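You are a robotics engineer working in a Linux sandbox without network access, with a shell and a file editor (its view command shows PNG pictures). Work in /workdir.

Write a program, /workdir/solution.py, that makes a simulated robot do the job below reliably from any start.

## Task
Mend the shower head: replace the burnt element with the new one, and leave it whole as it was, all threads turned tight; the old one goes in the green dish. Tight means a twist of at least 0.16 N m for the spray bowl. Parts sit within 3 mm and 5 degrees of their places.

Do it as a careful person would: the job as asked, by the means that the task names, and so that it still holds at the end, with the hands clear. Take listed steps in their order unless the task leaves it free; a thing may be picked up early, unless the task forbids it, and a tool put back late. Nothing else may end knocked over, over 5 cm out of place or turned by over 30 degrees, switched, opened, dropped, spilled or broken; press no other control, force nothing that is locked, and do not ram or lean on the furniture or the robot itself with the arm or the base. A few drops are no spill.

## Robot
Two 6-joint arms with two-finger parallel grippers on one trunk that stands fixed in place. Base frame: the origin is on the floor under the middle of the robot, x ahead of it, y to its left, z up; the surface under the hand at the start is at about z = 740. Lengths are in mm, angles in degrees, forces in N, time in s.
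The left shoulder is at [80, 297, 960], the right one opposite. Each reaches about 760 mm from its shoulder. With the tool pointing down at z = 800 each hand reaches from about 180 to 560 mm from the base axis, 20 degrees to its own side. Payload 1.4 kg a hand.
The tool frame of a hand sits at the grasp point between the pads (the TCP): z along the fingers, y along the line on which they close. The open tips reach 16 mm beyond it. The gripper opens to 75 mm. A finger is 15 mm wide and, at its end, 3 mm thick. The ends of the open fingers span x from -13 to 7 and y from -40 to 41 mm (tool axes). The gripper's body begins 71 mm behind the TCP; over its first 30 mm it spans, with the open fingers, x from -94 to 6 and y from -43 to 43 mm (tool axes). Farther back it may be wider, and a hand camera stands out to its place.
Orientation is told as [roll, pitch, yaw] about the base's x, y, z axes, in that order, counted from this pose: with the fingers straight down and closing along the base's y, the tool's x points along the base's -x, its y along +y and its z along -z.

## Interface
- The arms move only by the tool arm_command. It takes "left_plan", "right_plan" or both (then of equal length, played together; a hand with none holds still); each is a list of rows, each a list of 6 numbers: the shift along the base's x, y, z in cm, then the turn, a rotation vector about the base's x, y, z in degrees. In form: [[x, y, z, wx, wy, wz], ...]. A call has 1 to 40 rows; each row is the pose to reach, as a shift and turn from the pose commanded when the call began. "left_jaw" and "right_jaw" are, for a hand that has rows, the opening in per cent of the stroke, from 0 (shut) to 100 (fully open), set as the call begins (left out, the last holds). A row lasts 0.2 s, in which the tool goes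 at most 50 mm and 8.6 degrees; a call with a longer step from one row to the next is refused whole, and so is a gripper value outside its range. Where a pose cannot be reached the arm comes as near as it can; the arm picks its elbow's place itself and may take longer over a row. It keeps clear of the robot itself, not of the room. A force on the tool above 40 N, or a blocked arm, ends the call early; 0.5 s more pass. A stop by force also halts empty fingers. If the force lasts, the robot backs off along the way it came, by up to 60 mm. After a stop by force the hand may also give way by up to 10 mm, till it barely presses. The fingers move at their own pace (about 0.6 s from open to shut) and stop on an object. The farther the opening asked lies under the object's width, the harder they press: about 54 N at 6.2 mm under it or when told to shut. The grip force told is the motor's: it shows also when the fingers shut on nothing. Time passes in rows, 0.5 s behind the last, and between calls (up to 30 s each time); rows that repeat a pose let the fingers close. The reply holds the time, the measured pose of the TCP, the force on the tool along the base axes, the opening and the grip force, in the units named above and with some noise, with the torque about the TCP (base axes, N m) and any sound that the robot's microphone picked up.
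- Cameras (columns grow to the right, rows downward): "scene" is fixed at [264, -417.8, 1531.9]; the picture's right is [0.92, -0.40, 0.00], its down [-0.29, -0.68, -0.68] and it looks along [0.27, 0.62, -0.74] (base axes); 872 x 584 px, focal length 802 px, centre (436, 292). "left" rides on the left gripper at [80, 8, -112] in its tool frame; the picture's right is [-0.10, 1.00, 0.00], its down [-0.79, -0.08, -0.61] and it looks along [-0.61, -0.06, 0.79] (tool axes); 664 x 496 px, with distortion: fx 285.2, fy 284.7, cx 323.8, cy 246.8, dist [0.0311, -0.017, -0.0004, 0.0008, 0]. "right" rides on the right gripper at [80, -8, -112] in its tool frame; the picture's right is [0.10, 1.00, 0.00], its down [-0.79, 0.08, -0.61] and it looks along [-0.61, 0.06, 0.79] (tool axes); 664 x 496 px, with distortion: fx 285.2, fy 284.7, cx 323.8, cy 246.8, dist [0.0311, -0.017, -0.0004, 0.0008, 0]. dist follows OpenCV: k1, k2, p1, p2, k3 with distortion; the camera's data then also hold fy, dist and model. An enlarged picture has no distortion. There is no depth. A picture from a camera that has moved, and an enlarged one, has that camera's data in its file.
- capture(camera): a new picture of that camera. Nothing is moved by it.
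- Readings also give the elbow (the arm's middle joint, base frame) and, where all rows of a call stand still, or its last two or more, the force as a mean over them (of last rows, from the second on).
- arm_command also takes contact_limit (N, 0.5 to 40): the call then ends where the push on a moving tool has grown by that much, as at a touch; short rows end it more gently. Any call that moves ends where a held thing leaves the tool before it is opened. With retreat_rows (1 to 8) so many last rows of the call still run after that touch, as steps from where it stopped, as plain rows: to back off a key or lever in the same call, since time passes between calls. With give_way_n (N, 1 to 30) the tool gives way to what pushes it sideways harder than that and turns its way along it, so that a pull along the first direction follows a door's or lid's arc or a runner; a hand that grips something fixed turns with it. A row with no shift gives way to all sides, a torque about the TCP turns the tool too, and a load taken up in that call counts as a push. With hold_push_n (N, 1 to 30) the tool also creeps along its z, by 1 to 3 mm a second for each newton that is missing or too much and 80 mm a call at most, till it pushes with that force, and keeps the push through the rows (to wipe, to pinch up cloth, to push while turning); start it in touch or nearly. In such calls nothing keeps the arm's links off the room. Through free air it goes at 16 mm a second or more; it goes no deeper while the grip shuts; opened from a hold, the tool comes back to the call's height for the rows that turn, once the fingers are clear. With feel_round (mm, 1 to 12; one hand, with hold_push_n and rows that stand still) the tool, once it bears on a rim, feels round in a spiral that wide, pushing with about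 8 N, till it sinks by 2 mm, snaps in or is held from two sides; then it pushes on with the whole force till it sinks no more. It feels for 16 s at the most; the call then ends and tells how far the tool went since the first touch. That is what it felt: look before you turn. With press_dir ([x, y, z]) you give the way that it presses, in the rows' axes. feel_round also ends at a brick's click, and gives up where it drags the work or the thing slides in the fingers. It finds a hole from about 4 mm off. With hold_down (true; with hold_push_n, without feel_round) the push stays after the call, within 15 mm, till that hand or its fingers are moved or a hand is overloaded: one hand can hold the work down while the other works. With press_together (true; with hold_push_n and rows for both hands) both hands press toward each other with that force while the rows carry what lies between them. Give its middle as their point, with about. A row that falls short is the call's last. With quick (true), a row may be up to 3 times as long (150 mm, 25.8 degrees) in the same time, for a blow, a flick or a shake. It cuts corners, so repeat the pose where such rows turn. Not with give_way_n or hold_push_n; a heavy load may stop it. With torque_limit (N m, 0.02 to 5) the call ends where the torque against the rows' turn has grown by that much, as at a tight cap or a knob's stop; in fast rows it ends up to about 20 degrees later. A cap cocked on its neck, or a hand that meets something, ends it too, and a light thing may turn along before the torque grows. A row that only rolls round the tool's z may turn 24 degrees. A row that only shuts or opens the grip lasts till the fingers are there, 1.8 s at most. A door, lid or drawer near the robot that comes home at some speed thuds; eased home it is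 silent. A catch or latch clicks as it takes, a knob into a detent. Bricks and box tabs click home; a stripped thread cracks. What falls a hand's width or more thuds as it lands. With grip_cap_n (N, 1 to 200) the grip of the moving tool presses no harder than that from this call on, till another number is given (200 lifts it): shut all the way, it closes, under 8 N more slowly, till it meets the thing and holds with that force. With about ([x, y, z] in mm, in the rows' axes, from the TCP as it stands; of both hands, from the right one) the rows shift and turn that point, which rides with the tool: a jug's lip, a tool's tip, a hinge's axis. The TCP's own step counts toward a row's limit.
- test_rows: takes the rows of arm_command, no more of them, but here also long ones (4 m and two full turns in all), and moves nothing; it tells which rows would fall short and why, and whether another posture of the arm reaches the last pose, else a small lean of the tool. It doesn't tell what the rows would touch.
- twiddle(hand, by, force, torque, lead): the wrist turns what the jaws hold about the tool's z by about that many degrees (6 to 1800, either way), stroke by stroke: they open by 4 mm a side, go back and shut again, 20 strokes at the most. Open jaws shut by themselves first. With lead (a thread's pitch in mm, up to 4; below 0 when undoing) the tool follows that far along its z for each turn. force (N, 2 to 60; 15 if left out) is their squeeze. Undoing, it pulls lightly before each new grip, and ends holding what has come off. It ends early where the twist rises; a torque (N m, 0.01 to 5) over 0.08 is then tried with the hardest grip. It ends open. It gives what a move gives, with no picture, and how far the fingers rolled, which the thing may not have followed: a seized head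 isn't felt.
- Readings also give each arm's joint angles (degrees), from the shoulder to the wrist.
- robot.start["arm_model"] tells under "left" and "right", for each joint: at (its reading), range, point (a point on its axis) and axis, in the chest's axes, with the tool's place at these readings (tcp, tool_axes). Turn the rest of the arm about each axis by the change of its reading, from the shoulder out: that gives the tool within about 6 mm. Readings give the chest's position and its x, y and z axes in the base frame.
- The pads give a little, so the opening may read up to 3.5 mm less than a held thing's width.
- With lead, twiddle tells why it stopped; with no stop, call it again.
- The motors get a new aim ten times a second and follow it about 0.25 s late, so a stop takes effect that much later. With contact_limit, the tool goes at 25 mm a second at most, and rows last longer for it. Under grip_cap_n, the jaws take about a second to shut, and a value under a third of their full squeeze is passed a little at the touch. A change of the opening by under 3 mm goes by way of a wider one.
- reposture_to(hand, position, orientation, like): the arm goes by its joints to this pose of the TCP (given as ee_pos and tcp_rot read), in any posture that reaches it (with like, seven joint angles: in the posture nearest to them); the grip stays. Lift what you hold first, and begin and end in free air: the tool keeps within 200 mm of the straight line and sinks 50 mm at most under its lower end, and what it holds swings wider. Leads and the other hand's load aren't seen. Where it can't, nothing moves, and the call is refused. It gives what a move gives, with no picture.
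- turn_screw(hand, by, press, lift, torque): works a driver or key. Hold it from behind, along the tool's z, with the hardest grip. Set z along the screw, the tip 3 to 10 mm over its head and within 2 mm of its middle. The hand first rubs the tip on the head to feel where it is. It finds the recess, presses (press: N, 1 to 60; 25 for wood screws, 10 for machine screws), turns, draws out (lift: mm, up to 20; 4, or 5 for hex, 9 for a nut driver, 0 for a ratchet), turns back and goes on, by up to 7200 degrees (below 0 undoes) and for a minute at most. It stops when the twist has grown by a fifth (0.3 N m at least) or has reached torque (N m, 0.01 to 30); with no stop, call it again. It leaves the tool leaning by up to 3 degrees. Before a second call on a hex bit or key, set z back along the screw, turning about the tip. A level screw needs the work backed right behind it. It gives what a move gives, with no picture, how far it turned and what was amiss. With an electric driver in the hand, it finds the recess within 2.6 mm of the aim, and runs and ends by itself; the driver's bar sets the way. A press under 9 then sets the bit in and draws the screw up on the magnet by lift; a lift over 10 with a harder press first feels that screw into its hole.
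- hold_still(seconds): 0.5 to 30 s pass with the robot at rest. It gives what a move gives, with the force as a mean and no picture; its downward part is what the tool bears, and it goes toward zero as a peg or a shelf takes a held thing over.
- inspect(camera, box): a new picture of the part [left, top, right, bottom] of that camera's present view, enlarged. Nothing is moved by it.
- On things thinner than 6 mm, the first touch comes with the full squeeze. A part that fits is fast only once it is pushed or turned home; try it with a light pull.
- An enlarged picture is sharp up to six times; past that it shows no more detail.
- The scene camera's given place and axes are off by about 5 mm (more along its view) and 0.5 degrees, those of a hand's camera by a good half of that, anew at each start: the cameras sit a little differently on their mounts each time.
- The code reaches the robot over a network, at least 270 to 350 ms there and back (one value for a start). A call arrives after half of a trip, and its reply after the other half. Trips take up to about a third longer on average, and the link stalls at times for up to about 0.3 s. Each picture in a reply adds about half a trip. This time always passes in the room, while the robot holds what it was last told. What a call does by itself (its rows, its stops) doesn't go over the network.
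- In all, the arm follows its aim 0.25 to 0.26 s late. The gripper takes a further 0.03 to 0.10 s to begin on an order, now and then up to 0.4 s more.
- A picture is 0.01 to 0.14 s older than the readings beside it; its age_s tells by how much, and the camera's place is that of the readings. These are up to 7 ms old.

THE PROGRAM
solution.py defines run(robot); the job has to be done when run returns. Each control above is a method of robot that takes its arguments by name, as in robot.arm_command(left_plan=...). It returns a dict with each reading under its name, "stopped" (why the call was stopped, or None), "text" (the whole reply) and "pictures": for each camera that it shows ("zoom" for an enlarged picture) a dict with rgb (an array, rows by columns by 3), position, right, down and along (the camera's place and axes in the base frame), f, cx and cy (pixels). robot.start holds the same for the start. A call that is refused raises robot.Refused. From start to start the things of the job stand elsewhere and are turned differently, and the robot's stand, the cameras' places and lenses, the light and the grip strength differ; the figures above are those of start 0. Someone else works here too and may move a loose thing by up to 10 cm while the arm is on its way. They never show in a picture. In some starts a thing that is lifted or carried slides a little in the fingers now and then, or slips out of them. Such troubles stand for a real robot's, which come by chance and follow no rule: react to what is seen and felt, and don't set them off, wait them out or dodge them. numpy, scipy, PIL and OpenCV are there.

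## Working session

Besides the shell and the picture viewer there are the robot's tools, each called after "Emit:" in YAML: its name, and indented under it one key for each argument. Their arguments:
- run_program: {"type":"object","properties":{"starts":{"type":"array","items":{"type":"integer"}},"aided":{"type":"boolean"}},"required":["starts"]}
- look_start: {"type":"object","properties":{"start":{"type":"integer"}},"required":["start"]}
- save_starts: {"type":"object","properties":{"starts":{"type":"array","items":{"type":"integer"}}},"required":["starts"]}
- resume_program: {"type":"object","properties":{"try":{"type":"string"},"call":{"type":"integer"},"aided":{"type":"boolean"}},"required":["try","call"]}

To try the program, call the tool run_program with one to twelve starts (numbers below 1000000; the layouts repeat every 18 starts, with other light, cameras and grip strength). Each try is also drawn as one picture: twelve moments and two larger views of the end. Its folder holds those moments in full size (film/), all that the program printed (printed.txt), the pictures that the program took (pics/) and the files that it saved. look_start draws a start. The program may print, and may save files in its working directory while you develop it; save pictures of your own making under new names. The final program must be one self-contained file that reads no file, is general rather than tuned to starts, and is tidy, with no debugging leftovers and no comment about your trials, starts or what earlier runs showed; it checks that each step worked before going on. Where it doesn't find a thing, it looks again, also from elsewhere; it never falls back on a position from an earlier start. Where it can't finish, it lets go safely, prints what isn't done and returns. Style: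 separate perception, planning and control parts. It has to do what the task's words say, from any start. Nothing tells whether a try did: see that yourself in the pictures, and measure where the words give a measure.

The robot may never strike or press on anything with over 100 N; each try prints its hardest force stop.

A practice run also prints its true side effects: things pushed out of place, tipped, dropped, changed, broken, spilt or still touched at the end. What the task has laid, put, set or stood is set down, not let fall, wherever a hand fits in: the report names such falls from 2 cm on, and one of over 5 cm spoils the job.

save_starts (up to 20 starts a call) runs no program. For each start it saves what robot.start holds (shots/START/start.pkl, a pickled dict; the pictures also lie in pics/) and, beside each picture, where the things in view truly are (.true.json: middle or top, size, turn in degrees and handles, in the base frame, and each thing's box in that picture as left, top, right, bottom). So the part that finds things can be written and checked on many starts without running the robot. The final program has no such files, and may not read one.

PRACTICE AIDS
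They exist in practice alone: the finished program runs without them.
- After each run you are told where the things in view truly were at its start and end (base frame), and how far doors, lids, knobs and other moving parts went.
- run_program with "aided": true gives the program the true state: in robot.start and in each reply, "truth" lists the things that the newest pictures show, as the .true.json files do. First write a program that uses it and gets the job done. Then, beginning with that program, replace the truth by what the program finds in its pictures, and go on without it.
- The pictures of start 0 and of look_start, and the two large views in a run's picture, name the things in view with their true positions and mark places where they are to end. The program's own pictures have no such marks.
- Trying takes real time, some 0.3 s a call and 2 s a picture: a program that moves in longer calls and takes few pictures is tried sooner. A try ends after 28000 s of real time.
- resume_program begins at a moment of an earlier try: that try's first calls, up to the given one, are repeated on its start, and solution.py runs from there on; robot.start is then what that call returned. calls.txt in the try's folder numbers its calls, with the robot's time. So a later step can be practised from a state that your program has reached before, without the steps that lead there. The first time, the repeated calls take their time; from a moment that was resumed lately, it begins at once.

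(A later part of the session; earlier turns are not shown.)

```bash
cd /workdir && cat src/c_view.py src/d_find.py
```

```text
# ======================================================================================
# Perception
# ======================================================================================

def camera_of(picture):
    u, _, vt = np.linalg.svd(np.stack([picture["right"], picture["down"], picture["along"]], 1))
    return Pose(picture["position"], u @ vt)


class View:
    """One picture without distortion, with its camera. `hulls` are bodies that block the sight."""

    def __init__(self, picture, hulls=(), camera=None):
        rgb = np.ascontiguousarray(picture["rgb"])
        self.f = float(picture["f"])
        self.centre = np.array([picture["cx"], picture["cy"]], float) - 0.5
        if picture.get("dist") is not None:
            lens = np.array([[self.f, 0, self.centre[0]], [0, picture["fy"], self.centre[1]], [0, 0, 1]])
            plain = lens.copy()
            plain[1, 1] = self.f
            rgb = cv2.undistort(rgb, lens, np.asarray(picture["dist"], float), None, plain)
        self.camera = camera or camera_of(picture)
        self.rgb = rgb
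        self.size = np.array(rgb.shape[1::-1])
        self.tone = np.log(cv2.GaussianBlur(rgb.astype(np.float32), (0, 0), 0.9) + 25)
        self.blocked = np.zeros(rgb.shape[:2], np.uint8)
        for hull in hulls:
            outline = cv2.convexHull(np.clip(self.project(hull), -2e4, 2e4).astype(np.int32))
            cv2.fillConvexPoly(self.blocked, outline, 1)

    def project(self, points):
        q = self.camera.local(points)
        return self.centre + self.f * q[..., :2] / np.maximum(q[..., 2:], 1.0)

    def rays(self, pixels):
        q = (np.asarray(pixels, float) - self.centre) / self.f
        return unit(np.concatenate([q, np.ones_like(q[..., :1])], -1) @ self.camera.R.T)

    def on_plane(self, pixels, point, normal=Z):
        """Where the rays of these pixels meet a plane."""
        rays = self.rays(pixels)
        return self.camera.p + rays * (((point - self.camera.p) @ normal) / (rays @ normal))[..., None]

    def scale(self, point):
        """Pixels per mm at a point."""
        return self.f / max(self.camera.local(point)[2], 1.0)

    def shows(self, pixels, border=2):
        inside = np.all((pixels >= border) & (pixels < self.size - 1 - border), axis=-1)
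        at = np.clip(np.round(pixels), 0, self.size - 1).astype(int)
        return inside & (self.blocked[at[..., 1], at[..., 0]] == 0)

    @staticmethod
    def sample(image, pixels):
        grid = np.asarray(pixels, np.float32).reshape(len(pixels), -1, 2)
        values = cv2.remap(image, grid, None, cv2.INTER_LINEAR, borderMode=cv2.BORDER_REPLICATE)
        return values.reshape(np.shape(pixels)[:-1] + image.shape[2:])


class Fit:
    """A pose found in a picture, and the share of the model's edges that were met there."""

    def __init__(self, pose, share=0.0, count=0):
        self.pose, self.share, self.count = pose, share, count


def visible_edges(view, shape, pose, others=(), clip=True):
    """The part's edge points that should show (in its frame) with their pixels and normals.

    Where the lighter side is known (`signed`), the normal points to it.
    """
    eye = pose.local(view.camera.p)
    points, tangents, lighter = shape.edges(eye, max(6.0 / view.scale(pose.p), 0.5))
    world = pose.at(points)
    keep = ~shape.hides(eye, points)
    for other, place in others:
        keep &= ~other.hides(place.local(view.camera.p), place.local(world), grow=1.0)
    pixels = view.project(world)
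    normals = unit(view.project(pose.at(points + 0.1 * tangents)) - pixels)[:, ::-1] * [1, -1]
    side = np.sum((view.project(pose.at(points + 0.1 * lighter)) - pixels) * normals, 1)
    normals[side < 0] *= -1
    if clip:
        keep &= view.shows(pixels)
    return points[keep], pixels[keep], normals[keep], np.any(lighter != 0, 1)[keep]


def nearest_edges(view, pixels, normals, signed, reach):
    """For each point: the offset (px) along its normal to the likeliest edge, and its contrast."""
    steps = np.arange(-int(reach) - 3, int(reach) + 4)
    across = normals[:, ::-1] * [1, -1]
    grid = (pixels[:, None, None] + steps[None, :, None, None] * normals[:, None, None]
            + np.array([-2, 0, 2])[None, None, :, None] * across[:, None, None])
    line = view.sample(view.tone, grid).mean(2)
    change = line[:, 2:] - line[:, :-2]
    rise = np.linalg.norm(change, axis=2)
    before, here, after = rise[:, :-2], rise[:, 1:-1], rise[:, 2:]
    offsets = steps[2:-2]
    merit = np.sqrt(np.minimum(here, 0.5)) * np.exp(-(offsets / (reach + 1.0)) ** 2)
    merit *= (here >= before) & (here > after) & (~signed[:, None] | (change[:, 1:-1].sum(2) > 0))
    rows, best = np.arange(len(pixels)), merit.argmax(1)
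    a, b, c = before[rows, best], here[rows, best], after[rows, best]
    between = np.clip(0.5 * (a - c) / np.minimum(a - 2 * b + c, -1e-6), -0.5, 0.5)
    return offsets[best] + between, b * (merit[rows, best] > 0)


def solve_pose(view, pose, points, targets, normals, trust, spread, prior, sway):
    """Moves the pose so that its points meet their target pixels, along the given normals.

    sway: how far the position (mm), the tilt and the spin (degrees) may lie from `prior`.
    Returns the pose and what each point misses by (px).
    """
    stiffness = 1.0 / np.array([sway[0]] * 3 + [sway[1], sway[1], sway[2]]) ** 2
    middle = Z * points[:, 2].mean()
    for _ in range(3):
        world = pose.at(points)
        miss = np.sum((targets - view.project(world)) * normals, 1)
        q = view.camera.local(world)
        pull = np.column_stack([normals, -np.sum(normals * q[:, :2], 1) / q[:, 2]]) * (view.f / q[:, 2:])
        pull = pull @ view.camera.R.T @ pose.R
        slope = np.hstack([pull, np.radians(np.cross(points - middle, pull))])
        weight = trust / (1 + (miss / spread) ** 2) ** 2 / 4.0
        drift = np.r_[pose.local(prior.at(middle)) - middle, turn_vector(pose.R.T @ prior.R)]
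        step = np.linalg.solve(slope.T @ (slope * weight[:, None]) + np.diag(stiffness),
                               slope.T @ (weight * miss) + stiffness * drift)
        pose = pose.turned(turn(pose.R @ step[3:]), pose.at(middle)).shifted(pose.R @ step[:3])
    return pose, np.sum((targets - view.project(pose.at(points))) * normals, 1)


def refine(view, shape, pose, others=(), reach=3.0, prior=None, sway=(20.0, 5.0, 0.01)):
    """Moves the pose, which may be `reach` mm off, till the model's edges lie on the picture's."""
    prior = prior or pose
    scale = view.scale(pose.at(Z * shape.height / 2))
    fit = Fit(pose)
    for span in np.geomspace(max(reach * scale, 3.0), 2.5, 6):
        points, pixels, normals, signed = visible_edges(view, shape, pose, others)
        if len(points) < 12:
            return Fit(pose)
        offsets, contrast = nearest_edges(view, pixels, normals, signed, span)
        trust = np.clip((contrast - 0.025) / 0.1, 0, 1)
        pose, miss = solve_pose(view, pose, points, pixels + offsets[:, None] * normals, normals,
                                trust, 0.3 * span, prior, sway)
        met = trust * (np.abs(miss) < max(1.0, 0.3 * scale))
        fit = Fit(pose, float(met.mean()), float(met.sum()))
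    return fit


def edge_maps(view, shrink):
    """How strongly an edge shows at or next to each pixel, for 16 directions of its lighter side."""
    tone = cv2.resize(view.tone, None, fx=1 / shrink, fy=1 / shrink, interpolation=cv2.INTER_AREA)
    gx, gy = (cv2.Sobel(tone, cv2.CV_32F, *order) / 4 for order in ((1, 0), (0, 1)))
    xx, xy, yy = (gx * gx).sum(2), (gx * gy).sum(2), (gy * gy).sum(2)
    strength = np.clip((np.sqrt(xx + yy) - 0.03) / 0.2, 0, 1)
    strength *= 1 - cv2.resize(view.blocked, tone.shape[1::-1], interpolation=cv2.INTER_NEAREST)
    direction = 0.5 * np.arctan2(2 * xy, xx - yy)
    gx, gy = gx.sum(2), gy.sum(2)
    maps = []
    for a in np.arange(16) * np.pi / 8:
        match = strength * np.cos(direction - a) ** 8 * (gx * np.cos(a) + gy * np.sin(a) > 0)
        match = cv2.GaussianBlur(cv2.dilate(match.astype(np.float32), np.ones((3, 3))), (0, 0), 0.8)
        maps.append(match - 0.5 * cv2.blur(match, (15, 15)))
    return maps + [np.maximum(maps[k], maps[k - 8]) for k in range(16)]


def search(view, shape, guesses, reach, others=(), keep=4):
    """Slides the outline of each guessed pose over the picture; returns the best poses."""
    centre = guesses[0].at(Z * shape.height / 2)
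    shrink = max(1.0, view.scale(centre) * max(shape.radius, 20) / 45)
    n = int(np.clip(reach * view.scale(centre) / shrink, 2, 150))
    maps = [np.pad(m, 2 * n) for m in edge_maps(view, shrink)]
    found = []
    for guess in guesses:
        _, pixels, normals, signed = visible_edges(view, shape, guess, others, clip=False)
        cells = np.round((pixels + 0.5) / shrink - 0.5).astype(int) + n
        bins = np.round(np.arctan2(normals[:, 1], normals[:, 0]) * 8 / np.pi).astype(int) % 16 + 16 * ~signed
        score = np.zeros((2 * n + 1, 2 * n + 1), np.float32)
        for (x, y), k in zip(cells, bins):
            window = maps[k][max(y, 0):y + 2 * n + 1, max(x, 0):x + 2 * n + 1]
            if min(x, y) >= 0 and window.shape == score.shape:
                score += window
        score /= max(len(cells), 1)
        middle = guess.at(Z * shape.height / 2)
        sight = middle - view.camera.p
        for _ in range(2):
            y, x = np.unravel_index(score.argmax(), score.shape)
            ray = view.rays(view.project(middle) + shrink * np.array([x - n, y - n]))
            moved = guess.shifted(ray * view.f / view.scale(middle) / (ray @ view.camera.axis) - sight)
            found.append((float(score[y, x]), moved))
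            score[max(y - 4, 0):y + 5, max(x - 4, 0):x + 5] = -1
    found.sort(key=lambda item: -item[0])
    return [pose for _, pose in found[:keep]]


def locate(view, shape, guess, reach, others=(), sway=(20.0, 5.0, 0.01)):
    """Finds a part that lies within `reach` mm of the guess."""
    sight = unit(guess.at(Z * shape.height / 2) - view.camera.p)
    depths = np.linspace(-1, 1, 5) * min(reach, 15.0)
    starts = search(view, shape, [guess.shifted(sight * d) for d in depths], reach, others)
    fits = [refine(view, shape, start, others, 3.0, guess, sway) for start in starts]
    best = max(fits, key=lambda fit: fit.count)
    return refine(view, shape, best.pose, others, 1.5, guess, sway)


def dark_spots(view, size):
    """Pixel centres of small dark spots, about `size` pixels across."""
    grey = cv2.GaussianBlur(view.rgb.astype(np.float32).mean(2), (0, 0), 0.6)
    kernel = cv2.getStructuringElement(cv2.MORPH_ELLIPSE, (int(size * 1.2) * 2 + 3,) * 2)
    ground = cv2.morphologyEx(grey, cv2.MORPH_CLOSE, kernel)
    depth = (ground - grey) / (ground + 10)
    count, labels, stats, _ = cv2.connectedComponentsWithStats((depth > 0.18).astype(np.uint8))
    rows, columns = np.indices(grey.shape)
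    mass, x, y = (np.bincount(labels.ravel(), (depth * term).ravel(), count) for term in (1, columns, rows))
    fits = (stats[:, 4] > 0.12 * size ** 2) & (stats[:, 2:4].max(1) < 2.2 * size + 2)
    spots = np.column_stack([x, y])[fits] / mass[fits, None]
    return spots[view.shows(spots)]


def fit_nozzles(view, pose):
    """Sharpens a bowl's pose, its spin included (up to the pattern's period), on its nozzles."""
    scale = view.scale(pose.at(Z * FACE))
    spots = dark_spots(view, 2.2 * scale)
    if len(spots) < 25:
        return Fit(pose)
    tree = cKDTree(spots)
    on_face = pose.local(view.on_plane(spots, pose.at(Z * FACE), pose.axis))
    on_face = on_face[np.abs(np.hypot(on_face[:, 0], on_face[:, 1]) - 32) < 14, :2]
    pattern = cKDTree(NOZZLES[:, :2])
    shifts = np.array(list(itertools.product(np.linspace(-2.4, 2.4, 7), repeat=2)))
    trials = []
    for spin in np.arange(-0.5, 0.5, 1 / 40) * NOZZLE_PERIOD:
        gaps = pattern.query((on_face - shifts[:, None]) @ turn(Z * spin)[:2, :2])[0]
        score = np.exp(-gaps ** 2 / 1.5).sum(1)
        trials.append((score.max(), spin, shifts[score.argmax()]))
    best = Fit(pose)
    for _, spin, shift in sorted(trials, key=lambda trial: -trial[0])[:4]:
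        trial = pose @ Pose([*shift, 0], turn(Z * spin))
        open_ = view.shows(view.project(trial.at(NOZZLES))) & ~BOWL.hides(trial.local(view.camera.p), NOZZLES, 0.5)
        points = NOZZLES[open_]
        if len(points) < 25:
            continue
        for spread in (1.0, 0.7, 0.4, 0.25):
            nearest = spots[tree.query(view.project(trial.at(points)))[1]]
            trial, miss = solve_pose(view, trial, np.repeat(points, 2, 0), np.repeat(nearest, 2, 0),
                                     np.tile(np.eye(2), (len(points), 1)), 1.0, spread * scale, trial, (20, 10, 10))
        met = np.linalg.norm(miss.reshape(-1, 2), axis=1) < max(0.25 * scale, 0.6)
        if met.sum() > best.count:
            best = Fit(trial, float(met.mean()), float(met.sum()))
    return best


def fit_pins(view, pose):
    """Gives an element's pose the spin (up to half a turn) at which its brass pins show."""
    rgb = cv2.GaussianBlur(view.rgb.astype(np.float32), (0, 0), 0.9)
    brass = np.clip(((rgb[..., 1] - rgb[..., 2]) / (rgb[..., 1] + 8) - 0.5) / 0.12, -1, 1)
    eye = pose.local(view.camera.p)
    across = unit(np.cross(Z, eye))
    pin = np.array([across * x + Z * h for h in np.arange(-0.1, PIN_LENGTH, 0.2) for x in np.arange(-1.9, 2, 0.2)
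                    if abs(x) < 1.2 + 0.4 * h])
    best = Fit(pose)
    for spin in np.arange(-90, 90, 1.0):
        points = np.concatenate([pin + turn(Z * spin) @ Y * y for y in (-PIN_OFFSET, PIN_OFFSET)])
        pixels = view.project(pose.at(points))
        votes = view.sample(brass, pixels) * (view.shows(pixels) & ~ELEMENT.hides(eye, points))
        if votes.sum() > max(best.count, 25):
            best = Fit(pose @ Pose(R=turn(Z * spin)), votes.sum() / np.abs(votes).sum(), votes.sum())
    return best


def fit_holes(view, pose, others=()):
    """Sharpens the housing's pose, its spin included, on the socket and its two holes."""
    fits = [refine(view, SOCKET, pose @ Pose(R=turn(Z * spin)), others, 1.2, pose, (0.7, 0.3, 12.0))
            for spin in (-8, 0, 8)]
    return max(fits, key=lambda fit: fit.count)


def is_blue(tone):
    return (tone[..., 2] - tone[..., 0] > 0.38) & (tone[..., 2] - tone[..., 1] > 0.12)


def is_red(tone):
    warm, yellow = tone[..., 0] - tone[..., 1], tone[..., 1] - tone[..., 2]
    return (warm > 0.42) & (warm - yellow > 0.32)


def is_green(tone):
    return (tone[..., 1] - tone[..., 0] > 0.08) & (2 * tone[..., 1] - tone[..., 0] - tone[..., 2] > 0.33)


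def is_wood(tone):
    return (tone[..., 0] - tone[..., 2] > 0.45) & (tone[..., 1] - tone[..., 2] > 0.25) & (tone[..., 0] > 4.7)


def patches(view, colour, height, least):
    """Middles of the patches of a colour (over `least` mm square), laid at a height; largest first."""
    mask = (colour(view.tone) & (view.blocked == 0)).astype(np.uint8)
    _, _, stats, middles = cv2.connectedComponentsWithStats(cv2.morphologyEx(mask, cv2.MORPH_OPEN, np.ones((2, 2))))
    found = []
    for pixels, middle in zip(stats[1:, 4], middles[1:]):
        if view.rays(middle)[2] < -0.05:
            point = view.on_plane(middle, Z * height)
            area = pixels / view.scale(point) ** 2
            if area > least and np.all((point[:2] > WORK_AREA[0]) & (point[:2] < WORK_AREA[1])):
                found.append((area, point))
    return [point for _, point in sorted(found, key=lambda item: -item[0])]


def at_height(view, pose, shape, height):
    """Slides a pose along the line of sight till its middle lies at a height."""
    middle = pose.at(Z * shape.height / 2)
    return pose.shifted(view.on_plane(view.project(middle), Z * height) - middle)


def find_handle(view, bowl):
    """The heading of the white handle under the screwed-on bowl, or None."""
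    headings = np.arange(0, 360, 2.0)
    plumb = Pose(bowl.p, swing(Z, bowl.axis))
    white = np.median(view.sample(view.tone, view.project(plumb.at(0.95 * NOZZLES + Z * 2.8))), 0)

    def whiteness(across):
        strip = np.array([[r, y, 22 - BOWL_SEAT] for r in np.arange(66, 110, 4) for y in across], float)
        points = np.concatenate([strip @ turn(Z * a).T for a in headings])
        pixels, eye = view.project(plumb.at(points)), plumb.local(view.camera.p)
        seen = view.shows(pixels) & ~BOWL.hides(eye, points, 4)
        seen &= ~HOUSING.hides(eye + Z * BOWL_SEAT, points + Z * BOWL_SEAT, 4)
        tone = view.sample(view.tone, pixels) - white
        return (seen & (tone.min(1) > -0.4) & (np.ptp(tone, axis=1) < 0.25)).reshape(len(headings), -1).mean(1)

    score = whiteness((-5, 0, 5)) - whiteness((-32, 32))
    if score.max() < 0.35:
        return None
    offsets = wrap(headings - headings[score.argmax()])
    near = (np.abs(offsets) < 16) & (score > 0)
    return headings[score.argmax()] + np.average(offsets[near], weights=score[near])


def find_dish(view, near, reach):
    """The dish's pose (origin on its floor) within `reach` of a point, or None."""
    cell = 3.0
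    span = np.arange(-reach - 90, reach + 90.1, cell)
    ground = np.stack(np.broadcast_arrays(near[0] + span, near[1] + span[:, None], BOARD_TOP + 16), -1)
    pixels = view.project(ground)
    seen = view.shows(pixels) & (view.camera.local(ground)[..., 2] > 20)
    vote = (seen * np.where(is_green(view.sample(view.tone, pixels)), 1, -1)).astype(np.float32)
    square = np.stack(np.meshgrid(*[np.arange(-30, 31) * cell] * 2), -1)
    best = (0.0, None)
    for yaw in np.arange(0, 90, 7.5):
        inside = np.linalg.norm(np.maximum(np.abs(square @ turn(Z * yaw)[:2, :2]) - 40, 0), axis=-1) < 15
        score = cv2.matchTemplate(vote, inside.astype(np.float32), cv2.TM_CCORR) / inside.sum()
        row, column = np.unravel_index(score.argmax(), score.shape)
        if score.max() > best[0]:
            best = (score.max(), Pose([*ground[row + 30, column + 30, :2], BOARD_TOP + 4], turn(Z * yaw)))
    return Fit(best[1], best[0])
```

```bash
cd /workdir && cat src/e_plan.py src/f_control.py
```

```text
# ======================================================================================
# Planning
# ======================================================================================

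ARM_BASES = {"left": np.array([60.0, 300.0, 960.0]), "right": np.array([60.0, -300.0, 960.0])}
UPPER_ARM, FOREARM = 264.0, 252.2
PAD = np.array([0.0, 0.0, 8.0])        # the point of the tool frame that goes onto a part's axis


def bearing(side, point):
    return heading(np.asarray(point) - ARM_BASES[side])


def tool_yaw(side, tool):
    """The heading of a tool pose, within half a turn of the arm's own."""
    return bearing(side, tool.p) + wrap(heading(tool.R[:, 1]) - 90 - bearing(side, tool.p))


def joint_margin(side, tool):
    """How far the arm stays from its nearest limit (mm of reach or degrees of a wrist joint)."""
    wrist = tool.at([-43.9, 0, -166.3])
    out = unit(flat(wrist - ARM_BASES[side]))
    across = np.cross(Z, out)
    pointing = unit(tool.axis - (tool.axis @ across) * across)
    span = wrist - 73.7 * pointing - ARM_BASES[side] - 20 * out
    length = min(np.linalg.norm(span), UPPER_ARM + FOREARM - 0.01)
    bend = np.arccos(np.clip((FOREARM ** 2 + length ** 2 - UPPER_ARM ** 2) / (2 * FOREARM * length), -1, 1))
    pitch = np.degrees(np.arctan2(span[2], span @ out) - bend - np.arctan2(pointing[2], pointing @ out)) - 14.15
    sideways = np.degrees(np.arcsin(tool.axis @ across))
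    roll = angle_between(across - (across @ tool.axis) * tool.axis, tool.R[:, 1])
    return min(UPPER_ARM + FOREARM - np.linalg.norm(span), span @ out - 90,
               88 - abs(wrap(pitch)), 88 - abs(sideways), 118 - roll)


def grasp_pose(point, yaw, lean, roll=0.0):
    """The tool pose that has the pads at a point."""
    axes = attitude(yaw, lean, roll)
    return Pose(point - axes @ PAD, axes)


class Body:
    """The hand and its load as upright pegs: a point of the tool frame, a radius and a depth."""

    def __init__(self, width, load=None, grip=None):
        finger = [(0, 2, 11, 7), (-10, 4, -10, 16), (-5, 13, -50, 15), (-45, 13, -50, 18), (-78, 10, -60, 16)]
        balls = [(x, side * (width / 2 + y), z, r) for x, y, z, r in finger for side in (-1, 1)]
        balls += [(87, 0, -121, 24), (40, 0, -121, 12), (-20, 0, -100, 36), (-65, 0, -100, 36), (-44, 0, -166, 45)]
        self.balls = np.array(balls, float)
        self.load, self.grip = load, grip

    def pegs(self, tool):
        """Rows of x, y, lowest z and radius."""
        radii = self.balls[:, 3]
        pegs = np.column_stack([tool.at(self.balls[:, :3]) - np.outer(radii, Z), radii])
        if self.load:
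            pegs = np.vstack([pegs, load_pegs(self.load, tool @ self.grip)])
        return pegs


def load_pegs(shape, pose):
    droop = shape.radius * np.hypot(*pose.axis[:2])
    return np.array([[*(pose.at(Z * h) - Z * droop), shape.radius] for h in (0, shape.height)])


class Obstacles:
    """What stands on the board, as upright posts (x, y, top, radius), and the card behind it."""

    def __init__(self, posts=(), board=None):
        self.posts = np.array(posts, float).reshape(-1, 4)
        self.board = board

    def gaps(self, pegs):
        """Sideways and upward gaps between each peg and each post."""
        apart = np.linalg.norm(pegs[:, None, :2] - self.posts[:, :2], axis=2)
        return apart - pegs[:, None, 3] - self.posts[:, 3], pegs[:, None, 2] - self.posts[:, 2]

    def clearance(self, pegs):
        room = np.maximum(*self.gaps(pegs)).min(initial=100.0)
        if self.board:
            room = min(room, (BOARD_SPAN[1, 0] + 15 - self.board.local(pegs[:, :3])[:, 0] - pegs[:, 3]).min())
        return room

    def lift(self, pegs, margin):
        """How far the pegs must rise to keep the margin from the board and from all posts."""
        sideways, upward = self.gaps(pegs)
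        return margin - min(upward[sideways < margin + 10].min(initial=1e3), pegs[:, 2].min() - BOARD_TOP)


def between(side, start, goal, fractions):
    """Poses on the way from start to goal, swinging round the arm's base."""
    base = ARM_BASES[side]
    polar = np.array([[bearing(side, pose.p), np.linalg.norm(flat(pose.p - base)), pose.p[2] - base[2],
                       tool_yaw(side, pose)] for pose in (start, goal)])
    first, last = (turn(-Z * yaw) @ pose.R for yaw, pose in zip(polar[:, 3], (start, goal)))
    rest = turn_vector(last @ first.T)
    poses = []
    for f in fractions:
        angle, radius, height, yaw = polar[0] + f * (polar[1] - polar[0])
        poses.append(Pose(base + turn(Z * angle) @ [radius, 0, height], turn(Z * yaw) @ turn(f * rest) @ first))
    return poses


def route(side, start, goal, body, obstacles, margin):
    """A low way over the obstacles: straight up, across and straight down, as needed."""
    sweep = np.linalg.norm(flat(goal.p - start.p)) + 2.5 * np.linalg.norm(turn_vector(goal.R @ start.R.T))
    poses = between(side, start, goal, np.linspace(0, 1, int(sweep / 12) + 2))
    needed = np.array([pose.p[2] + max(obstacles.lift(body.pegs(pose), margin), 0) for pose in poses])
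    steps = np.arange(len(poses))
    sloped = (needed - 14.0 * np.maximum(np.abs(steps[:, None] - steps) - 1, 0)).max(1)
    heights = np.maximum(sloped, np.minimum(np.maximum.accumulate(needed), np.maximum.accumulate(needed[::-1])[::-1]))
    return [pose.shifted(Z * (z - pose.p[2])) for pose, z in zip(poses, heights)] + [goal]


def paced(start, poses, step, angle):
    """Poses along a way at an even pace: at most `step` mm and `angle` degrees apart."""
    way = [start] + list(poses)
    turns = [turn_vector(b.R @ a.R.T) for a, b in zip(way, way[1:])]
    costs = [max(np.linalg.norm(b.p - a.p) / step, np.linalg.norm(w) / angle, 1e-6)
             for a, b, w in zip(way, way[1:], turns)]
    marks = np.r_[0, np.cumsum(costs)]
    result = []
    for mark in np.linspace(0, marks[-1], int(np.ceil(marks[-1])) + 1)[1:]:
        k = min(np.searchsorted(marks, mark) - 1, len(costs) - 1)
        f = (mark - marks[k]) / costs[k]
        result.append(Pose(way[k].p + f * (way[k + 1].p - way[k].p), turn(f * turns[k]) @ way[k].R))
    return result


def ease(side, poses, body, obstacles):
    """A merit of a set of tool poses: negative if one is out of reach or touches something."""
    reach = min(joint_margin(side, pose) for pose in poses) - 6
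    room = min(obstacles.clearance(body.pegs(pose)) for pose in poses) - 4
    return min(reach, room) if min(reach, room) < 0 else np.sqrt(min(reach, 40)) + np.sqrt(min(room, 25))


def yaws_around(side, point, spread=115):
    return bearing(side, point) + np.arange(-spread, spread + 1, 5.0)


# ======================================================================================
# Control
# ======================================================================================

FULL_OPENING = 75.0
BRISK, STEADY, GENTLE = (30.0, 7.0), (16.0, 5.0), (6.0, 3.0)      # mm and degrees a row
HOP = 12.0


class Trouble(Exception):
    """A step that didn't work."""


class Lost(Trouble):
    """A part is no longer where it was expected, in the hand or on the board."""


class Rig:
    """The link to the robot, with its latest readings."""

    def __init__(self, robot):
        self.robot = robot
        self.readings = dict(robot.start)
        self.wide = {name: View(picture) for name, picture in robot.start["pictures"].items()}

    def call(self, control, **arguments):
        try:
            reply = getattr(self.robot, control)(**arguments)
        except self.robot.Refused as refusal:
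            raise Trouble(f"{control} was refused: {refusal}") from refusal
        self.readings.update(reply)
        return reply

    def picture(self, name, point=None, radius=None):
        """A camera's whole picture, or an enlarged one of a ball (in the camera's frame)."""
        if point is None:
            return self.call("capture", camera=name)["pictures"][name]
        wide, depth = self.wide[name], max(point[2], 40.0)
        half = wide.size / 2 * np.clip(2 * wide.f * radius / depth / wide.size[1], 1 / 6, 1)
        middle = np.clip(wide.centre + wide.f * point[:2] / depth, half, wide.size - half)
        box = [int(round(edge)) for edge in (*(middle - half), *(middle + half))]
        return self.call("inspect", camera=name, box=box)["pictures"]["zoom"]


class SceneCamera:
    def __init__(self, rig):
        self.rig = rig

    def look(self, point=None, radius=None):
        local = None if point is None else self.rig.wide["scene"].camera.local(point)
        return View(self.rig.picture("scene", local, radius))


class Hand:
    """One arm with its gripper and camera.

    The joints read a few degrees off, so poses are levelled by `tilt`, which is taken from
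    upright parts that the camera sees, and the camera's place is set right on the fingers.
    """

    def __init__(self, rig, side):
        self.rig, self.side = rig, side
        self.tilt = np.eye(3)
        self.eye = self.mount = self.pose.inverse() @ rig.wide[side].camera
        self.load = self.grip = None
        self.heard = ""

    def reading(self, name):
        return self.rig.readings[f"{self.side}_{name}"]

    @property
    def pose(self):
        axes = Rotation.from_euler("xyz", self.reading("tcp_rot"), degrees=True).as_matrix()
        return Pose(self.reading("ee_pos"), self.tilt @ axes @ FINGERS_DOWN)

    @property
    def yaw(self):
        """The heading of the fingers, counted the way that the wrist can turn."""
        return tool_yaw(self.side, self.pose)

    @property
    def width(self):
        return float(self.reading("width"))

    @property
    def body(self):
        return Body(self.width, self.load and self.load.shape, self.grip)

    def look(self, point=None, radius=None, masked=True):
        local = None if point is None else (self.pose @ self.eye).local(point)
        picture = self.rig.picture(self.side, local, radius)
        tool = camera_of(picture) @ self.mount.inverse()
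        self.rig.readings[f"{self.side}_ee_pos"] = tool.p
        self.rig.readings[f"{self.side}_tcp_rot"] = Rotation.from_matrix(tool.R @ FINGERS_DOWN).as_euler("xyz", True)
        hulls = [self.pose.at(hull) for hull in hand_hulls(self.width)] if masked else []
        return View(picture, hulls, self.pose @ self.eye)

    def calibrate(self):
        """Finds where the camera really sits, from the outline of the open fingers."""
        view = self.look(self.pose.at(Z * -12), 50, masked=False)
        fit = locate(view, finger_outline(FULL_OPENING), self.pose, 8, sway=(4, 0.05, 0.05))
        if fit.share > 0.6:
            self.eye = fit.pose.inverse() @ view.camera
        return fit.share > 0.6

    def level(self, upright, *others):
        """Takes a part that stands upright as the plumb line; returns the poses set right."""
        correction = swing(upright.axis, Z)
        self.tilt = correction @ self.tilt
        return [pose.turned(correction, self.pose.p) for pose in (upright, *others)]

    def play(self, poses, origin=None, **options):
        """Plays poses as rows, counted from `origin` (the present pose). Returns why it stopped."""
        origin = origin or self.pose
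        self.heard = ""
        for first in range(0, len(poses), 40):
            rows = [[*map(float, (pose.p - origin.p) / 10), *map(float, turn_vector(pose.R @ origin.R.T))]
                    for pose in poses[first:first + 40]]
            reply = self.rig.call("arm_command", **{f"{self.side}_plan": rows}, **options)
            self.heard += "".join(line for line in reply["text"].splitlines() if line.startswith("heard"))
            if reply["stopped"]:
                return reply["stopped"]
            origin = poses[first:first + 40][-1]
        return None

    def follow(self, *legs, pace=STEADY, origin=None, opening=None, **options):
        """Goes along legs, each a list of poses, at an even pace and comes to rest."""
        if opening is not None:
            options[f"{self.side}_jaw"] = float(np.clip(100 * opening / FULL_OPENING, 0, 100))
        rows = [origin or self.pose]
        for leg in legs:
            rows += paced(rows[-1], leg, *pace)
        stop = self.play(rows[1:] + rows[-1:], origin, **options)
        if self.load and self.width < self.load.width - 8:
            part, self.load = self.load, None
            part.lose(self.pose @ self.grip)
            raise Lost(f"the {part.name} slipped out of the fingers")
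        return stop

    def hop(self, goal, *before, pace=GENTLE, **options):
        """Goes to a pose nearby, always with the same descent: the joints' friction then acts alike."""
        up = HOP * unit(Z - 0.25 * unit(flat(goal.p - ARM_BASES[self.side])))
        start = before[-1][-1] if before else self.pose
        rise = [start.shifted(Z * max(goal.p[2] + up[2] - start.p[2], 0))]
        descent = [[goal.shifted(up * share)] for share in (1, 0.55, 0.25, 0.1, 0)]
        return self.follow(*before, rise, *descent, pace=pace, **options)

    def shift(self, offset, pace=GENTLE, **options):
        return self.follow([self.pose.shifted(offset)], pace=pace, **options)

    def travel(self, goal, obstacles, margin=25.0, pace=BRISK, opening=None):
        """Goes to a pose over whatever stands in the way."""
        body = self.body if opening is None else Body(max(opening, self.width))
        stop = self.follow(route(self.side, self.pose, goal, body, obstacles, margin), pace=pace, opening=opening)
        if np.linalg.norm(self.pose.p - goal.p) > 30:
            raise Trouble(f"the {self.side} hand didn't get to its goal ({stop or 'out of reach'})")

    def turn_along(self, way, share, rise, **options):
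        """Turns the hand round a knob along the first share of a rehearsed way, rising meanwhile."""
        poses = []
        for f in np.linspace(0, share * (len(way) - 1), 40):
            k = min(int(f), len(way) - 2)
            a, b = way[k], way[k + 1]
            axes = turn((f - k) * turn_vector(b.R @ a.R.T)) @ a.R
            pad = a.at(PAD) + (f - k) * (b.at(PAD) - a.at(PAD)) + Z * rise * f / (len(way) - 1)
            poses.append(Pose(pad - axes @ PAD, axes))
        return self.follow(poses[1:], origin=poses[0], **options)

    def upright_at(self, foot, yaw):
        """The tool pose that holds the load upright with its foot at a point."""
        held = self.pose @ self.grip
        return Pose(foot, turn(Z * (yaw - self.yaw)) @ swing(held.axis, Z) @ held.R) @ self.grip.inverse()

    def open(self, opening):
        self.load = None
        self.follow([self.pose], opening=opening)

    def close(self, force):
        self.follow([self.pose], opening=0, grip_cap_n=float(force))

    def press(self, force, seconds=1.0, **options):
        """Creeps straight down till the tool pushes with a force."""
        return self.play([self.pose] * int(seconds * 5), hold_push_n=float(force), press_dir=[0, 0, -1], **options)
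```

```bash
cd /workdir && cat src/g_bench.py src/h_job.py
```

```text
# ======================================================================================
# Handling: finding, taking and putting down parts
# ======================================================================================

class Part:
    """A part: its shape, how it is held, and where it was last seen."""

    def __init__(self, name, shape, hold=0.0, width=0.0, lean=30.0, force=40.0, colour=None):
        self.name, self.shape, self.colour = name, shape, colour
        self.hold, self.width, self.lean, self.force = hold, width, lean, force
        self.place, self.missing = None, False

    def lose(self, last_place):
        self.place, self.missing = last_place, True

    def grasp(self, yaw, lift=0.0, lean=None):
        return grasp_pose(self.place.at(Z * self.hold) + Z * lift, yaw, self.lean if lean is None else lean)


class Bench:
    """Both hands and what they know of the work board."""

    def __init__(self, robot):
        self.rig = Rig(robot)
        self.left, self.right = Hand(self.rig, "left"), Hand(self.rig, "right")
        self.scene = SceneCamera(self.rig)
        self.housing = Part("housing", HOUSING)
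        self.bowl = Part("spray bowl", BOWL, hold=69.5, width=33, lean=32, colour=is_blue)
        self.chamber = Part("chamber", CHAMBER, hold=46, width=53, force=30)
        self.burnt = Part("burnt element", ELEMENT, hold=43.5, width=31, force=45)
        self.new = Part("new element", ELEMENT, hold=43.5, width=31, lean=54, force=45, colour=is_red)
        self.parts = [self.bowl, self.chamber, self.burnt, self.new]
        self.dish = None
        self.clutter = []

    def obstacles(self, *without):
        posts = [(*point[:2], BOARD_TOP + 12, 28) for point in self.clutter]
        housing = self.housing.place
        if housing:
            posts += [(*housing.p[:2], BOARD_TOP + RIM, 53), (*housing.p[:2], BOARD_TOP + 31, 74),
                      (*housing.at(X * 95)[:2], BOARD_TOP + 33, 32)]
        else:
            posts += [(*WORK_AREA.mean(0), BOARD_TOP + 115, 600)]
        if self.dish:
            posts += [(*self.dish.at([x, y, 0])[:2], BOARD_TOP + 22, 34) for x in (-28, 28) for y in (-28, 28)]
        for part in self.parts:
            if part.place and part not in (*without, self.left.load, self.right.load):
                droop = part.shape.radius * np.hypot(*part.place.axis[:2])
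                posts += [(*(part.place.at(Z * h) + Z * droop), part.shape.radius) for h in (0, part.shape.height)]
        return Obstacles(posts, housing)

    def rest(self, hand):
        outward = 1 if hand is self.left else -1
        hand.tilt = np.eye(3)
        hand.travel(Pose([165, 500 * outward, 960], attitude(60 * outward, 5)), self.obstacles(), 30,
                    opening=FULL_OPENING)

    def views(self):
        """Cameras to search with, from one place after another."""
        yield self.scene
        for hand, y in ((self.left, 130), (self.right, -90), (self.left, 340), (self.left, 0)):
            if hand.load is None:
                target = np.array([500.0, y, BOARD_TOP])
                yaw = bearing(hand.side, target)
                hand.travel(Pose(target + turn(Z * yaw) @ [-130, 0, 190], attitude(yaw, 0)), self.obstacles(), 30,
                            opening=FULL_OPENING)
                yield hand
                self.rest(hand)
        yield self.scene

    def find_shower_head(self):
        for camera in self.views():
            wide = camera.look()
            for knob in patches(wide, is_blue, BOARD_TOP + 102, 120)[:3]:
                guess = Pose([*knob[:2], BOARD_TOP + BOWL_SEAT])
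                view = camera.look(guess.at(Z * 20), 125)
                fit = locate(view, BOWL, guess, 45)
                if fit.share < 0.4:
                    continue
                bowl = at_height(view, fit.pose, BOWL, guess.p[2] + BOWL.height / 2)
                handle = find_handle(view, fit.pose)
                if handle is not None:
                    self.bowl.place = Pose(bowl.p)
                    self.housing.place = Pose(bowl.p - Z * BOWL_SEAT, turn(Z * handle))
                    self.chamber.place = self.housing.place.shifted(Z * FLOOR)
                    self.burnt.place = self.housing.place.shifted(Z * ELEMENT_SEAT)
                    self.note_surroundings(wide)
                    return
        raise Trouble("the shower head isn't to be seen")

    def note_surroundings(self, wide):
        low, high = BOARD_SPAN + [[30, 30], [-30, -30]]
        wood = patches(wide, is_wood, BOARD_TOP + 8, 400)
        on_board = [self.housing.place.local(point)[:2] for point in wood]
        self.clutter = [point for point, at in zip(wood, on_board) if np.all((at > low) & (at < high))]
        for point in patches(wide, is_green, BOARD_TOP + 16, 1500)[:1]:
            self.dish = find_dish(wide, point, 45).pose
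        for point in patches(wide, is_red, BOARD_TOP + 38, 80)[:1]:
            self.new.place = Pose([*point[:2], BOARD_TOP])

    def close_look(self, hand, part, guess, reach, **options):
        """Fits a part's shape in an enlarged picture of the place where it should be."""
        view = hand.look(guess.at(Z * part.shape.height * 0.55), 1.3 * max(part.shape.radius, 26) + reach)
        if hand.load is part:
            guess = hand.pose @ hand.grip
        fit = locate(view, part.shape, guess, reach, **options)
        return fit_nozzles(view, fit.pose) if part is self.bowl else fit

    def sight(self, hand, part, reach=8.0):
        """Looks closely at a part near its last place and notes where it is."""
        fit = self.close_look(hand, part, part.place, reach)
        if fit.share < 0.4:
            part.lose(part.place)
            raise Lost(f"the {part.name} isn't where it was")
        part.place = fit.pose
        if part is not self.new and angle_between(fit.pose.axis, Z) < 8:
            part.place, = hand.level(fit.pose)
        return part.place

    def check_grip(self, hand, reach=8.0):
        """Looks at the held part and notes how it sits in the fingers."""
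        fit = self.close_look(hand, hand.load, hand.pose @ hand.grip, reach, sway=(10, 10, 0.01))
        if fit.share > 0.4:
            hand.grip = hand.pose.inverse() @ fit.pose
        return fit.share > 0.4

    def home_in(self, hand, part, yaw, lift=0.0, within=1.5, lean=None, opening=None):
        """Brings the open fingers to a part, or over it, by sight."""
        for attempt in range(5):
            goal = part.grasp(yaw, lift, lean)
            if attempt and np.linalg.norm(goal.p - hand.pose.p) < within + 0.2 * attempt:
                return
            hand.hop(goal, opening=opening)
            if hand.reading("wrist_force")[2] > 12:
                hand.shift(Z * 20)
            self.sight(hand, part)

    def reach_for(self, hand, part, yaw, lean=None):
        """Comes from afar to just over a part."""
        hand.travel(part.grasp(yaw, 45, lean), self.obstacles(), opening=FULL_OPENING)
        self.sight(hand, part, 35)
        self.home_in(hand, part, yaw, 20, 3.0, lean, min(part.width + 24, FULL_OPENING))

    def take(self, hand, part):
        hand.close(part.force)
        if abs(hand.width - part.width) > 4:
            self.let_go(hand, part)
            part.lose(part.place)
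            raise Lost(f"the fingers missed the {part.name}")
        hand.load, hand.grip = part, hand.pose.inverse() @ part.place

    def let_go(self, hand, part, lift=30.0):
        hand.open(min(part.width + 24, FULL_OPENING))
        hand.shift(Z * lift, STEADY)

    def best_grasp(self, hand, part, yaws=None):
        """The easiest yaw and lean to take a standing part with, and their merit."""
        body, obstacles = Body(part.width + 24), self.obstacles(part, *self.inside(part))
        ahead = bearing(hand.side, part.place.p)
        options = itertools.product(yaws_around(hand.side, part.place.p) if yaws is None else yaws,
                                    np.arange(part.lean, 55, 6))
        return max((ease(hand.side, [part.grasp(yaw, lift, lean) for lift in (0, 55)], body, obstacles)
                    - abs(yaw - ahead) / 200 - (lean - part.lean) / 40, yaw, lean) for yaw, lean in options)

    def inside(self, part):
        """The parts that stand within another."""
        return [other for other in self.parts if other.place and other.shape.radius < part.shape.radius
                and np.linalg.norm(flat(other.place.p - part.place.p)) < part.shape.radius]

    def fetch(self, hand, part, yaws=None):
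        """Takes hold of a part that stands somewhere."""
        if hand.load is not part:
            _, yaw, lean = self.best_grasp(hand, part, yaws)
            self.reach_for(hand, part, yaw, lean)
            self.home_in(hand, part, yaw, lean=lean)
            self.take(hand, part)

    def parking_place(self, hand, part):
        """A free spot on the board, out of the way of the work at the housing."""
        obstacles, best = self.obstacles(part), (-np.inf, None)
        for x, y in itertools.product(np.arange(-40, 161, 20), np.arange(-280, 281, 20)):
            spot = self.housing.place.at([x, y, 0]) * [1, 1, 0] + Z * BOARD_TOP
            room = obstacles.clearance(load_pegs(part.shape, Pose(spot)))
            tool = grasp_pose(spot + Z * part.hold, bearing(hand.side, spot), part.lean)
            merit = (min(room - 55, 0) + min(np.hypot(x, y) - part.shape.radius - 175, 0) - np.hypot(x, y) / 20
                     + min(joint_margin(hand.side, tool) - 35, 0)
                     + min(obstacles.clearance(hand.body.pegs(tool)) - 30, 0))
            best = max(best, (merit, spot), key=lambda item: item[0])
        return best[1]

    def put_down(self, hand, spot):
        """Stands the held part on the board and lets go."""
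        part, yaw = hand.load, bearing(hand.side, spot)
        hand.travel(hand.upright_at(spot + Z * 16, yaw), self.obstacles(), 14, STEADY)
        self.check_grip(hand)
        hand.follow([hand.upright_at(spot + Z * 10, yaw)], pace=GENTLE)
        hand.press(3, 3.0)
        part.place = hand.pose @ hand.grip
        self.let_go(hand, part)
        self.sight(hand, part, 10)


# ======================================================================================
# The job
# ======================================================================================

STROKE = 120.0
FULL_THREAD = 360 * THREAD_LENGTH / THREAD_PITCH


class Job(Bench):
    def prepare(self):
        for hand in (self.right, self.left):
            self.rest(hand)
        self.find_shower_head()
        for hand in (self.left, self.right):
            hand.calibrate()

    def stroke_yaws(self):
        """The yaws, from first to last in the undoing sense, over which the hand turns the bowl."""
        yaws = yaws_around("left", self.housing.place.p)
        margins = np.array([joint_margin("left", self.bowl.grasp(yaw, 10)) for yaw in yaws])
        count = int(STROKE / 5) + 1
        first = int(np.argmax([margins[k:k + count].min() for k in range(len(yaws) - count + 1)]))
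        return np.linspace(yaws[first], yaws[first] + STROKE, 5)

    def rehearse(self, yaws):
        """Swings the open hand round the knob; returns the commands that keep it truly centred."""
        hand, way = self.left, []
        self.home_in(hand, self.bowl, yaws[0], 14, 3.0)
        aim = hand.pose
        for k, yaw in enumerate(yaws):
            if k:
                arc = [aim.turned(turn(Z * a), aim.at(PAD)) for a in np.linspace(0, yaw - yaws[k - 1], 7)]
                hand.follow(arc, origin=aim)
                aim = arc[-1]
                self.sight(hand, self.bowl, 10)
            wanted = self.bowl.grasp(yaw, 14)
            way.append(Pose(aim.p + wanted.p - hand.pose.p, wanted.R @ hand.pose.R.T @ aim.R))
        return way

    def swing_back(self, way):
        """Lets go of the knob and swings the hand, lifted clear, to the start of a way."""
        hand = self.left
        self.bowl.place = hand.pose @ hand.grip
        hand.open(self.bowl.width + 24)
        yaw = tool_yaw(hand.side, way[0])
        lifted = hand.pose.shifted(Z * 26)
        arc = [lifted.turned(turn(Z * a), lifted.at(PAD)) for a in np.linspace(0, yaw - hand.yaw, 20)]
        hand.hop(self.bowl.grasp(yaw, 18), [lifted], arc, pace=(8.0, BRISK[1]))
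        self.sight(hand, self.bowl, 10)

    def watch(self):
        """Brings the right camera to where it sees the side of the housing."""
        place = self.housing.place
        yaw = bearing("right", place.p)
        eye = Pose(place.p + turn(Z * yaw) @ [-350, 0, 290], attitude(yaw, 36) @ self.right.eye.R)
        self.right.travel(eye @ self.right.eye.inverse(), self.obstacles(), opening=0)
        self.watched = place

    def see_joint(self, height, reach=10.0):
        """The housing and the bowl, expected at a height over it, as the right camera sees both."""
        hand = self.right
        view = hand.look(self.watched.at(Z * (height + 60) / 2), (height + 60) / 2 + 25 + reach)
        bowl = fit_nozzles(view, locate(view, BOWL, Pose(self.watched.p + Z * height), reach).pose)
        if bowl.share < 0.4:
            raise Trouble("the right camera can't make out the bowl")
        guess = self.watched if reach <= 15 else Pose(bowl.pose.at(-Z * height), bowl.pose.R)
        housing = locate(view, HOUSING_SIDE, guess, 12, [(BOWL, bowl.pose)], sway=(5, 1, 0.01))
        self.watched, bowl = hand.level(housing.pose, bowl.pose)
        return self.watched, bowl

    def unscrew_bowl(self):
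        hand, bowl = self.left, self.bowl
        self.watch()
        self.see_joint(BOWL_SEAT, 45)
        self.yaws = self.stroke_yaws()
        self.reach_for(hand, bowl, self.yaws[-1])
        self.tightening = self.rehearse(self.yaws[::-1])
        self.undoing = self.rehearse(self.yaws)
        checkpoint(self, "rehearsed")
        self.undo_strokes()

    def undo_strokes(self):
        hand, bowl = self.left, self.bowl
        turned = 0.0
        hand.grip = hand.pose.inverse() @ bowl.place
        self.swing_back(self.undoing)
        while turned < FULL_THREAD + 4 * STROKE:
            self.home_in(hand, bowl, self.yaws[0])
            spin = bowl.place.yaw
            self.take(hand, bowl)
            hand.turn_along(self.undoing, 1.0, THREAD_PITCH * STROKE / 360)
            tr("bowl", "housing")
            if turned + STROKE > FULL_THREAD:
                checkpoint(self, "last")
                hand.shift(Z * 18)
                housing, lifted = self.see_joint(BOWL_SEAT + THREAD_LENGTH + 10, 14)
                tr("bowl", "housing"); print("gap", housing.local(lifted.p))
                if housing.local(lifted.p)[2] > BOWL_SEAT + THREAD_LENGTH + 4:
                    return
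                hand.shift(-Z * 18)
            self.swing_back(self.undoing)
            turned += STROKE + wrap(bowl.place.yaw - spin - STROKE)
            print("turned", turned)
        raise Trouble("the spray bowl doesn't come off")

    def park_bowl(self):
        hand = self.left
        hand.follow([hand.upright_at((hand.pose @ hand.grip).p + Z * 40, bearing(hand.side, hand.pose.p))])
        self.put_down(hand, self.parking_place(hand, self.bowl))

    def park_chamber(self):
        hand = self.left
        self.rest(self.right)
        self.fetch(hand, self.chamber)
        tr("chamber", "housing")
        hand.shift(Z * 66)
        tr("chamber", "housing")
        self.put_down(hand, self.parking_place(hand, self.chamber))

    def brace(self, hand):
        """Holds the housing down with the shut fingers laid on its rim."""
        yaw = bearing(hand.side, self.housing.place.p)
        axes = attitude(yaw, 50, 90 if hand is self.right else -90)

        def over_rim(lift):
            tip = self.housing.place.at(Z * (RIM + lift)) - 38 * turn(Z * yaw) @ X
            return Pose(tip - axes @ Z * FINGERTIP, axes)
        hand.travel(over_rim(60), self.obstacles(), opening=0)
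        for lift, reach in ((22, 30), (6, 8)):
            self.sight(hand, self.housing, reach)
            hand.hop(over_rim(lift), pace=STEADY)
        hand.press(15, 3.0, hold_down=True)

    def pull_burnt(self):
        burnt = self.burnt
        hand, helper = (self.left, self.right) if self.housing.place.p[1] > 120 else (self.right, self.left)
        self.rest(hand)
        self.brace(helper)
        tr("housing")
        apart = bearing(helper.side, burnt.place.p) + np.arange(80, 131, 5) * (1 if hand is self.right else -1)
        self.fetch(hand, burnt, apart)
        hand.shift(Z * 45)
        tr("burnt", "housing")
        helper.shift(Z * 30, STEADY)
        self.rest(helper)

    def discard_burnt(self):
        hand = self.left if self.left.load else self.right
        for _ in range(4):
            hand.travel(hand.upright_at(self.dish.p + Z * 50, bearing(hand.side, self.dish.p)), self.obstacles(), 18)
            aimed = self.dish
            fit = find_dish(hand.look(), self.dish.p, 120)
            print("dish", fit.pose.p, fit.share)
            self.dish = fit.pose
            if np.linalg.norm(self.dish.p - aimed.p) < 15:
                break
        hand.follow([hand.upright_at(self.dish.p + Z * 12, bearing(hand.side, self.dish.p))])
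        hand.press(2, 3.0)
        tr("burnt", "dish")
        self.let_go(hand, self.burnt, 50)
        hand.look()
        tr("burnt", "dish")
        self.burnt.place = None
        self.rest(hand)

    def see_held(self, hand, reach=5.0):
        """Looks at the held part and the housing under it; returns the part's pose in the housing."""
        part = hand.load
        if not self.check_grip(hand):
            raise Trouble(f"the {part.name} can't be made out in the fingers")
        if part is self.bowl:
            housing, bowl = self.see_joint(self.housing.place.local((hand.pose @ hand.grip).p)[2], reach + 5)
            seen = housing.inverse() @ bowl
            self.housing.place = Pose((hand.pose @ hand.grip).p - housing.R @ seen.p, housing.R)
            return seen
        view = hand.look(self.housing.place.at(Z * SOCKET_TOP), 50 + reach)
        others = [(part.shape, hand.pose @ hand.grip)]
        if part is self.chamber:
            others.append((ELEMENT, self.housing.place.shifted(Z * ELEMENT_SEAT)))
        fit = locate(view, HOUSING, self.housing.place, reach, others)
        if fit.share < 0.4:
            raise Trouble("the housing can't be made out")
        self.housing.place, = hand.level(fit.pose)
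        return self.housing.place.inverse() @ hand.pose @ hand.grip

    def see_spins(self, hand):
        """Notes how the held element's pins and the socket's holes are turned."""
        held = hand.pose @ hand.grip
        pins = fit_pins(hand.look(held.at(Z * PIN_LENGTH), 25), held)
        if pins.share > 0.4:
            hand.grip = hand.pose.inverse() @ pins.pose
        self.housing.place = fit_holes(hand.look(self.housing.place.at(Z * SOCKET_TOP), 28), self.housing.place).pose

    def line_up(self, hand, height, within, spin=None, reach=5.0):
        """Brings the held part over the housing's middle by sight, upright and with a given spin."""
        for attempt in range(8):
            seen = self.see_held(hand, reach if attempt == 0 else 5.0)
            twist = 0.0 if spin is None else wrap(spin - seen.yaw)
            slack = 1 + 0.15 * attempt
            print("line_up", seen.p, seen.axis * 57.3, twist); tr(hand.load.name, "housing")
            foot = self.housing.place.at(Z * height)
            if abs(twist) > 2.5 * slack or angle_between(seen.axis, Z) > 2.0 * slack:
                hand.hop(hand.upright_at(foot, hand.yaw + twist))
            elif np.hypot(*seen.p[:2]) > within * slack or abs(seen.p[2] - height) > 2.5 * slack:
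                hand.hop(hand.pose.shifted(foot - (hand.pose @ hand.grip).p))
            else:
                return

    def carry_over(self, hand, height, spin):
        """Carries the held part to a height over the housing."""
        place = self.housing.place
        twist = wrap(place.yaw + spin - (hand.pose @ hand.grip).yaw)
        hand.travel(hand.upright_at(place.at(Z * height), hand.yaw + twist), self.obstacles(), 14, STEADY)

    def plug_in(self, hand, spin):
        for attempt in range(4):
            self.line_up(hand, 60, 4.0, spin, 25)
            self.see_spins(hand)
            self.line_up(hand, SOCKET_TOP + 4, 0.9, spin)
            hand.press(4, 2.0)
            if self.see_held(hand).p[2] < ELEMENT_SEAT + 1:
                return
            hand.shift(Z * 15)

    def refit_chamber(self):
        hand = self.left
        self.fetch(hand, self.chamber)
        self.carry_over(hand, 94, self.chamber_spin)
        self.line_up(hand, 92, 3.0, self.chamber_spin, 25)
        for attempt in range(4):
            self.line_up(hand, SOCKET_TOP + 4, 0.9, self.chamber_spin)
            hand.press(3, 2.0)
            seen = self.see_held(hand)
            print("chamber", seen.p); tr("chamber", "housing")
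            if seen.p[2] < FLOOR + 2:
                break
            hand.shift(Z * 10)
        self.chamber.place = hand.pose @ hand.grip
        self.let_go(hand, self.chamber)

    def start_thread(self):
        """Turns the bowl forward as far as the wrist goes."""
        hand = self.left
        axis = (hand.pose @ hand.grip).p
        arc = (hand.pose.turned(turn(-Z * angle), axis) for angle in np.arange(0, STROKE + 1, 5))
        hand.follow(list(itertools.takewhile(lambda pose: joint_margin(hand.side, pose) > 15, arc)))
```

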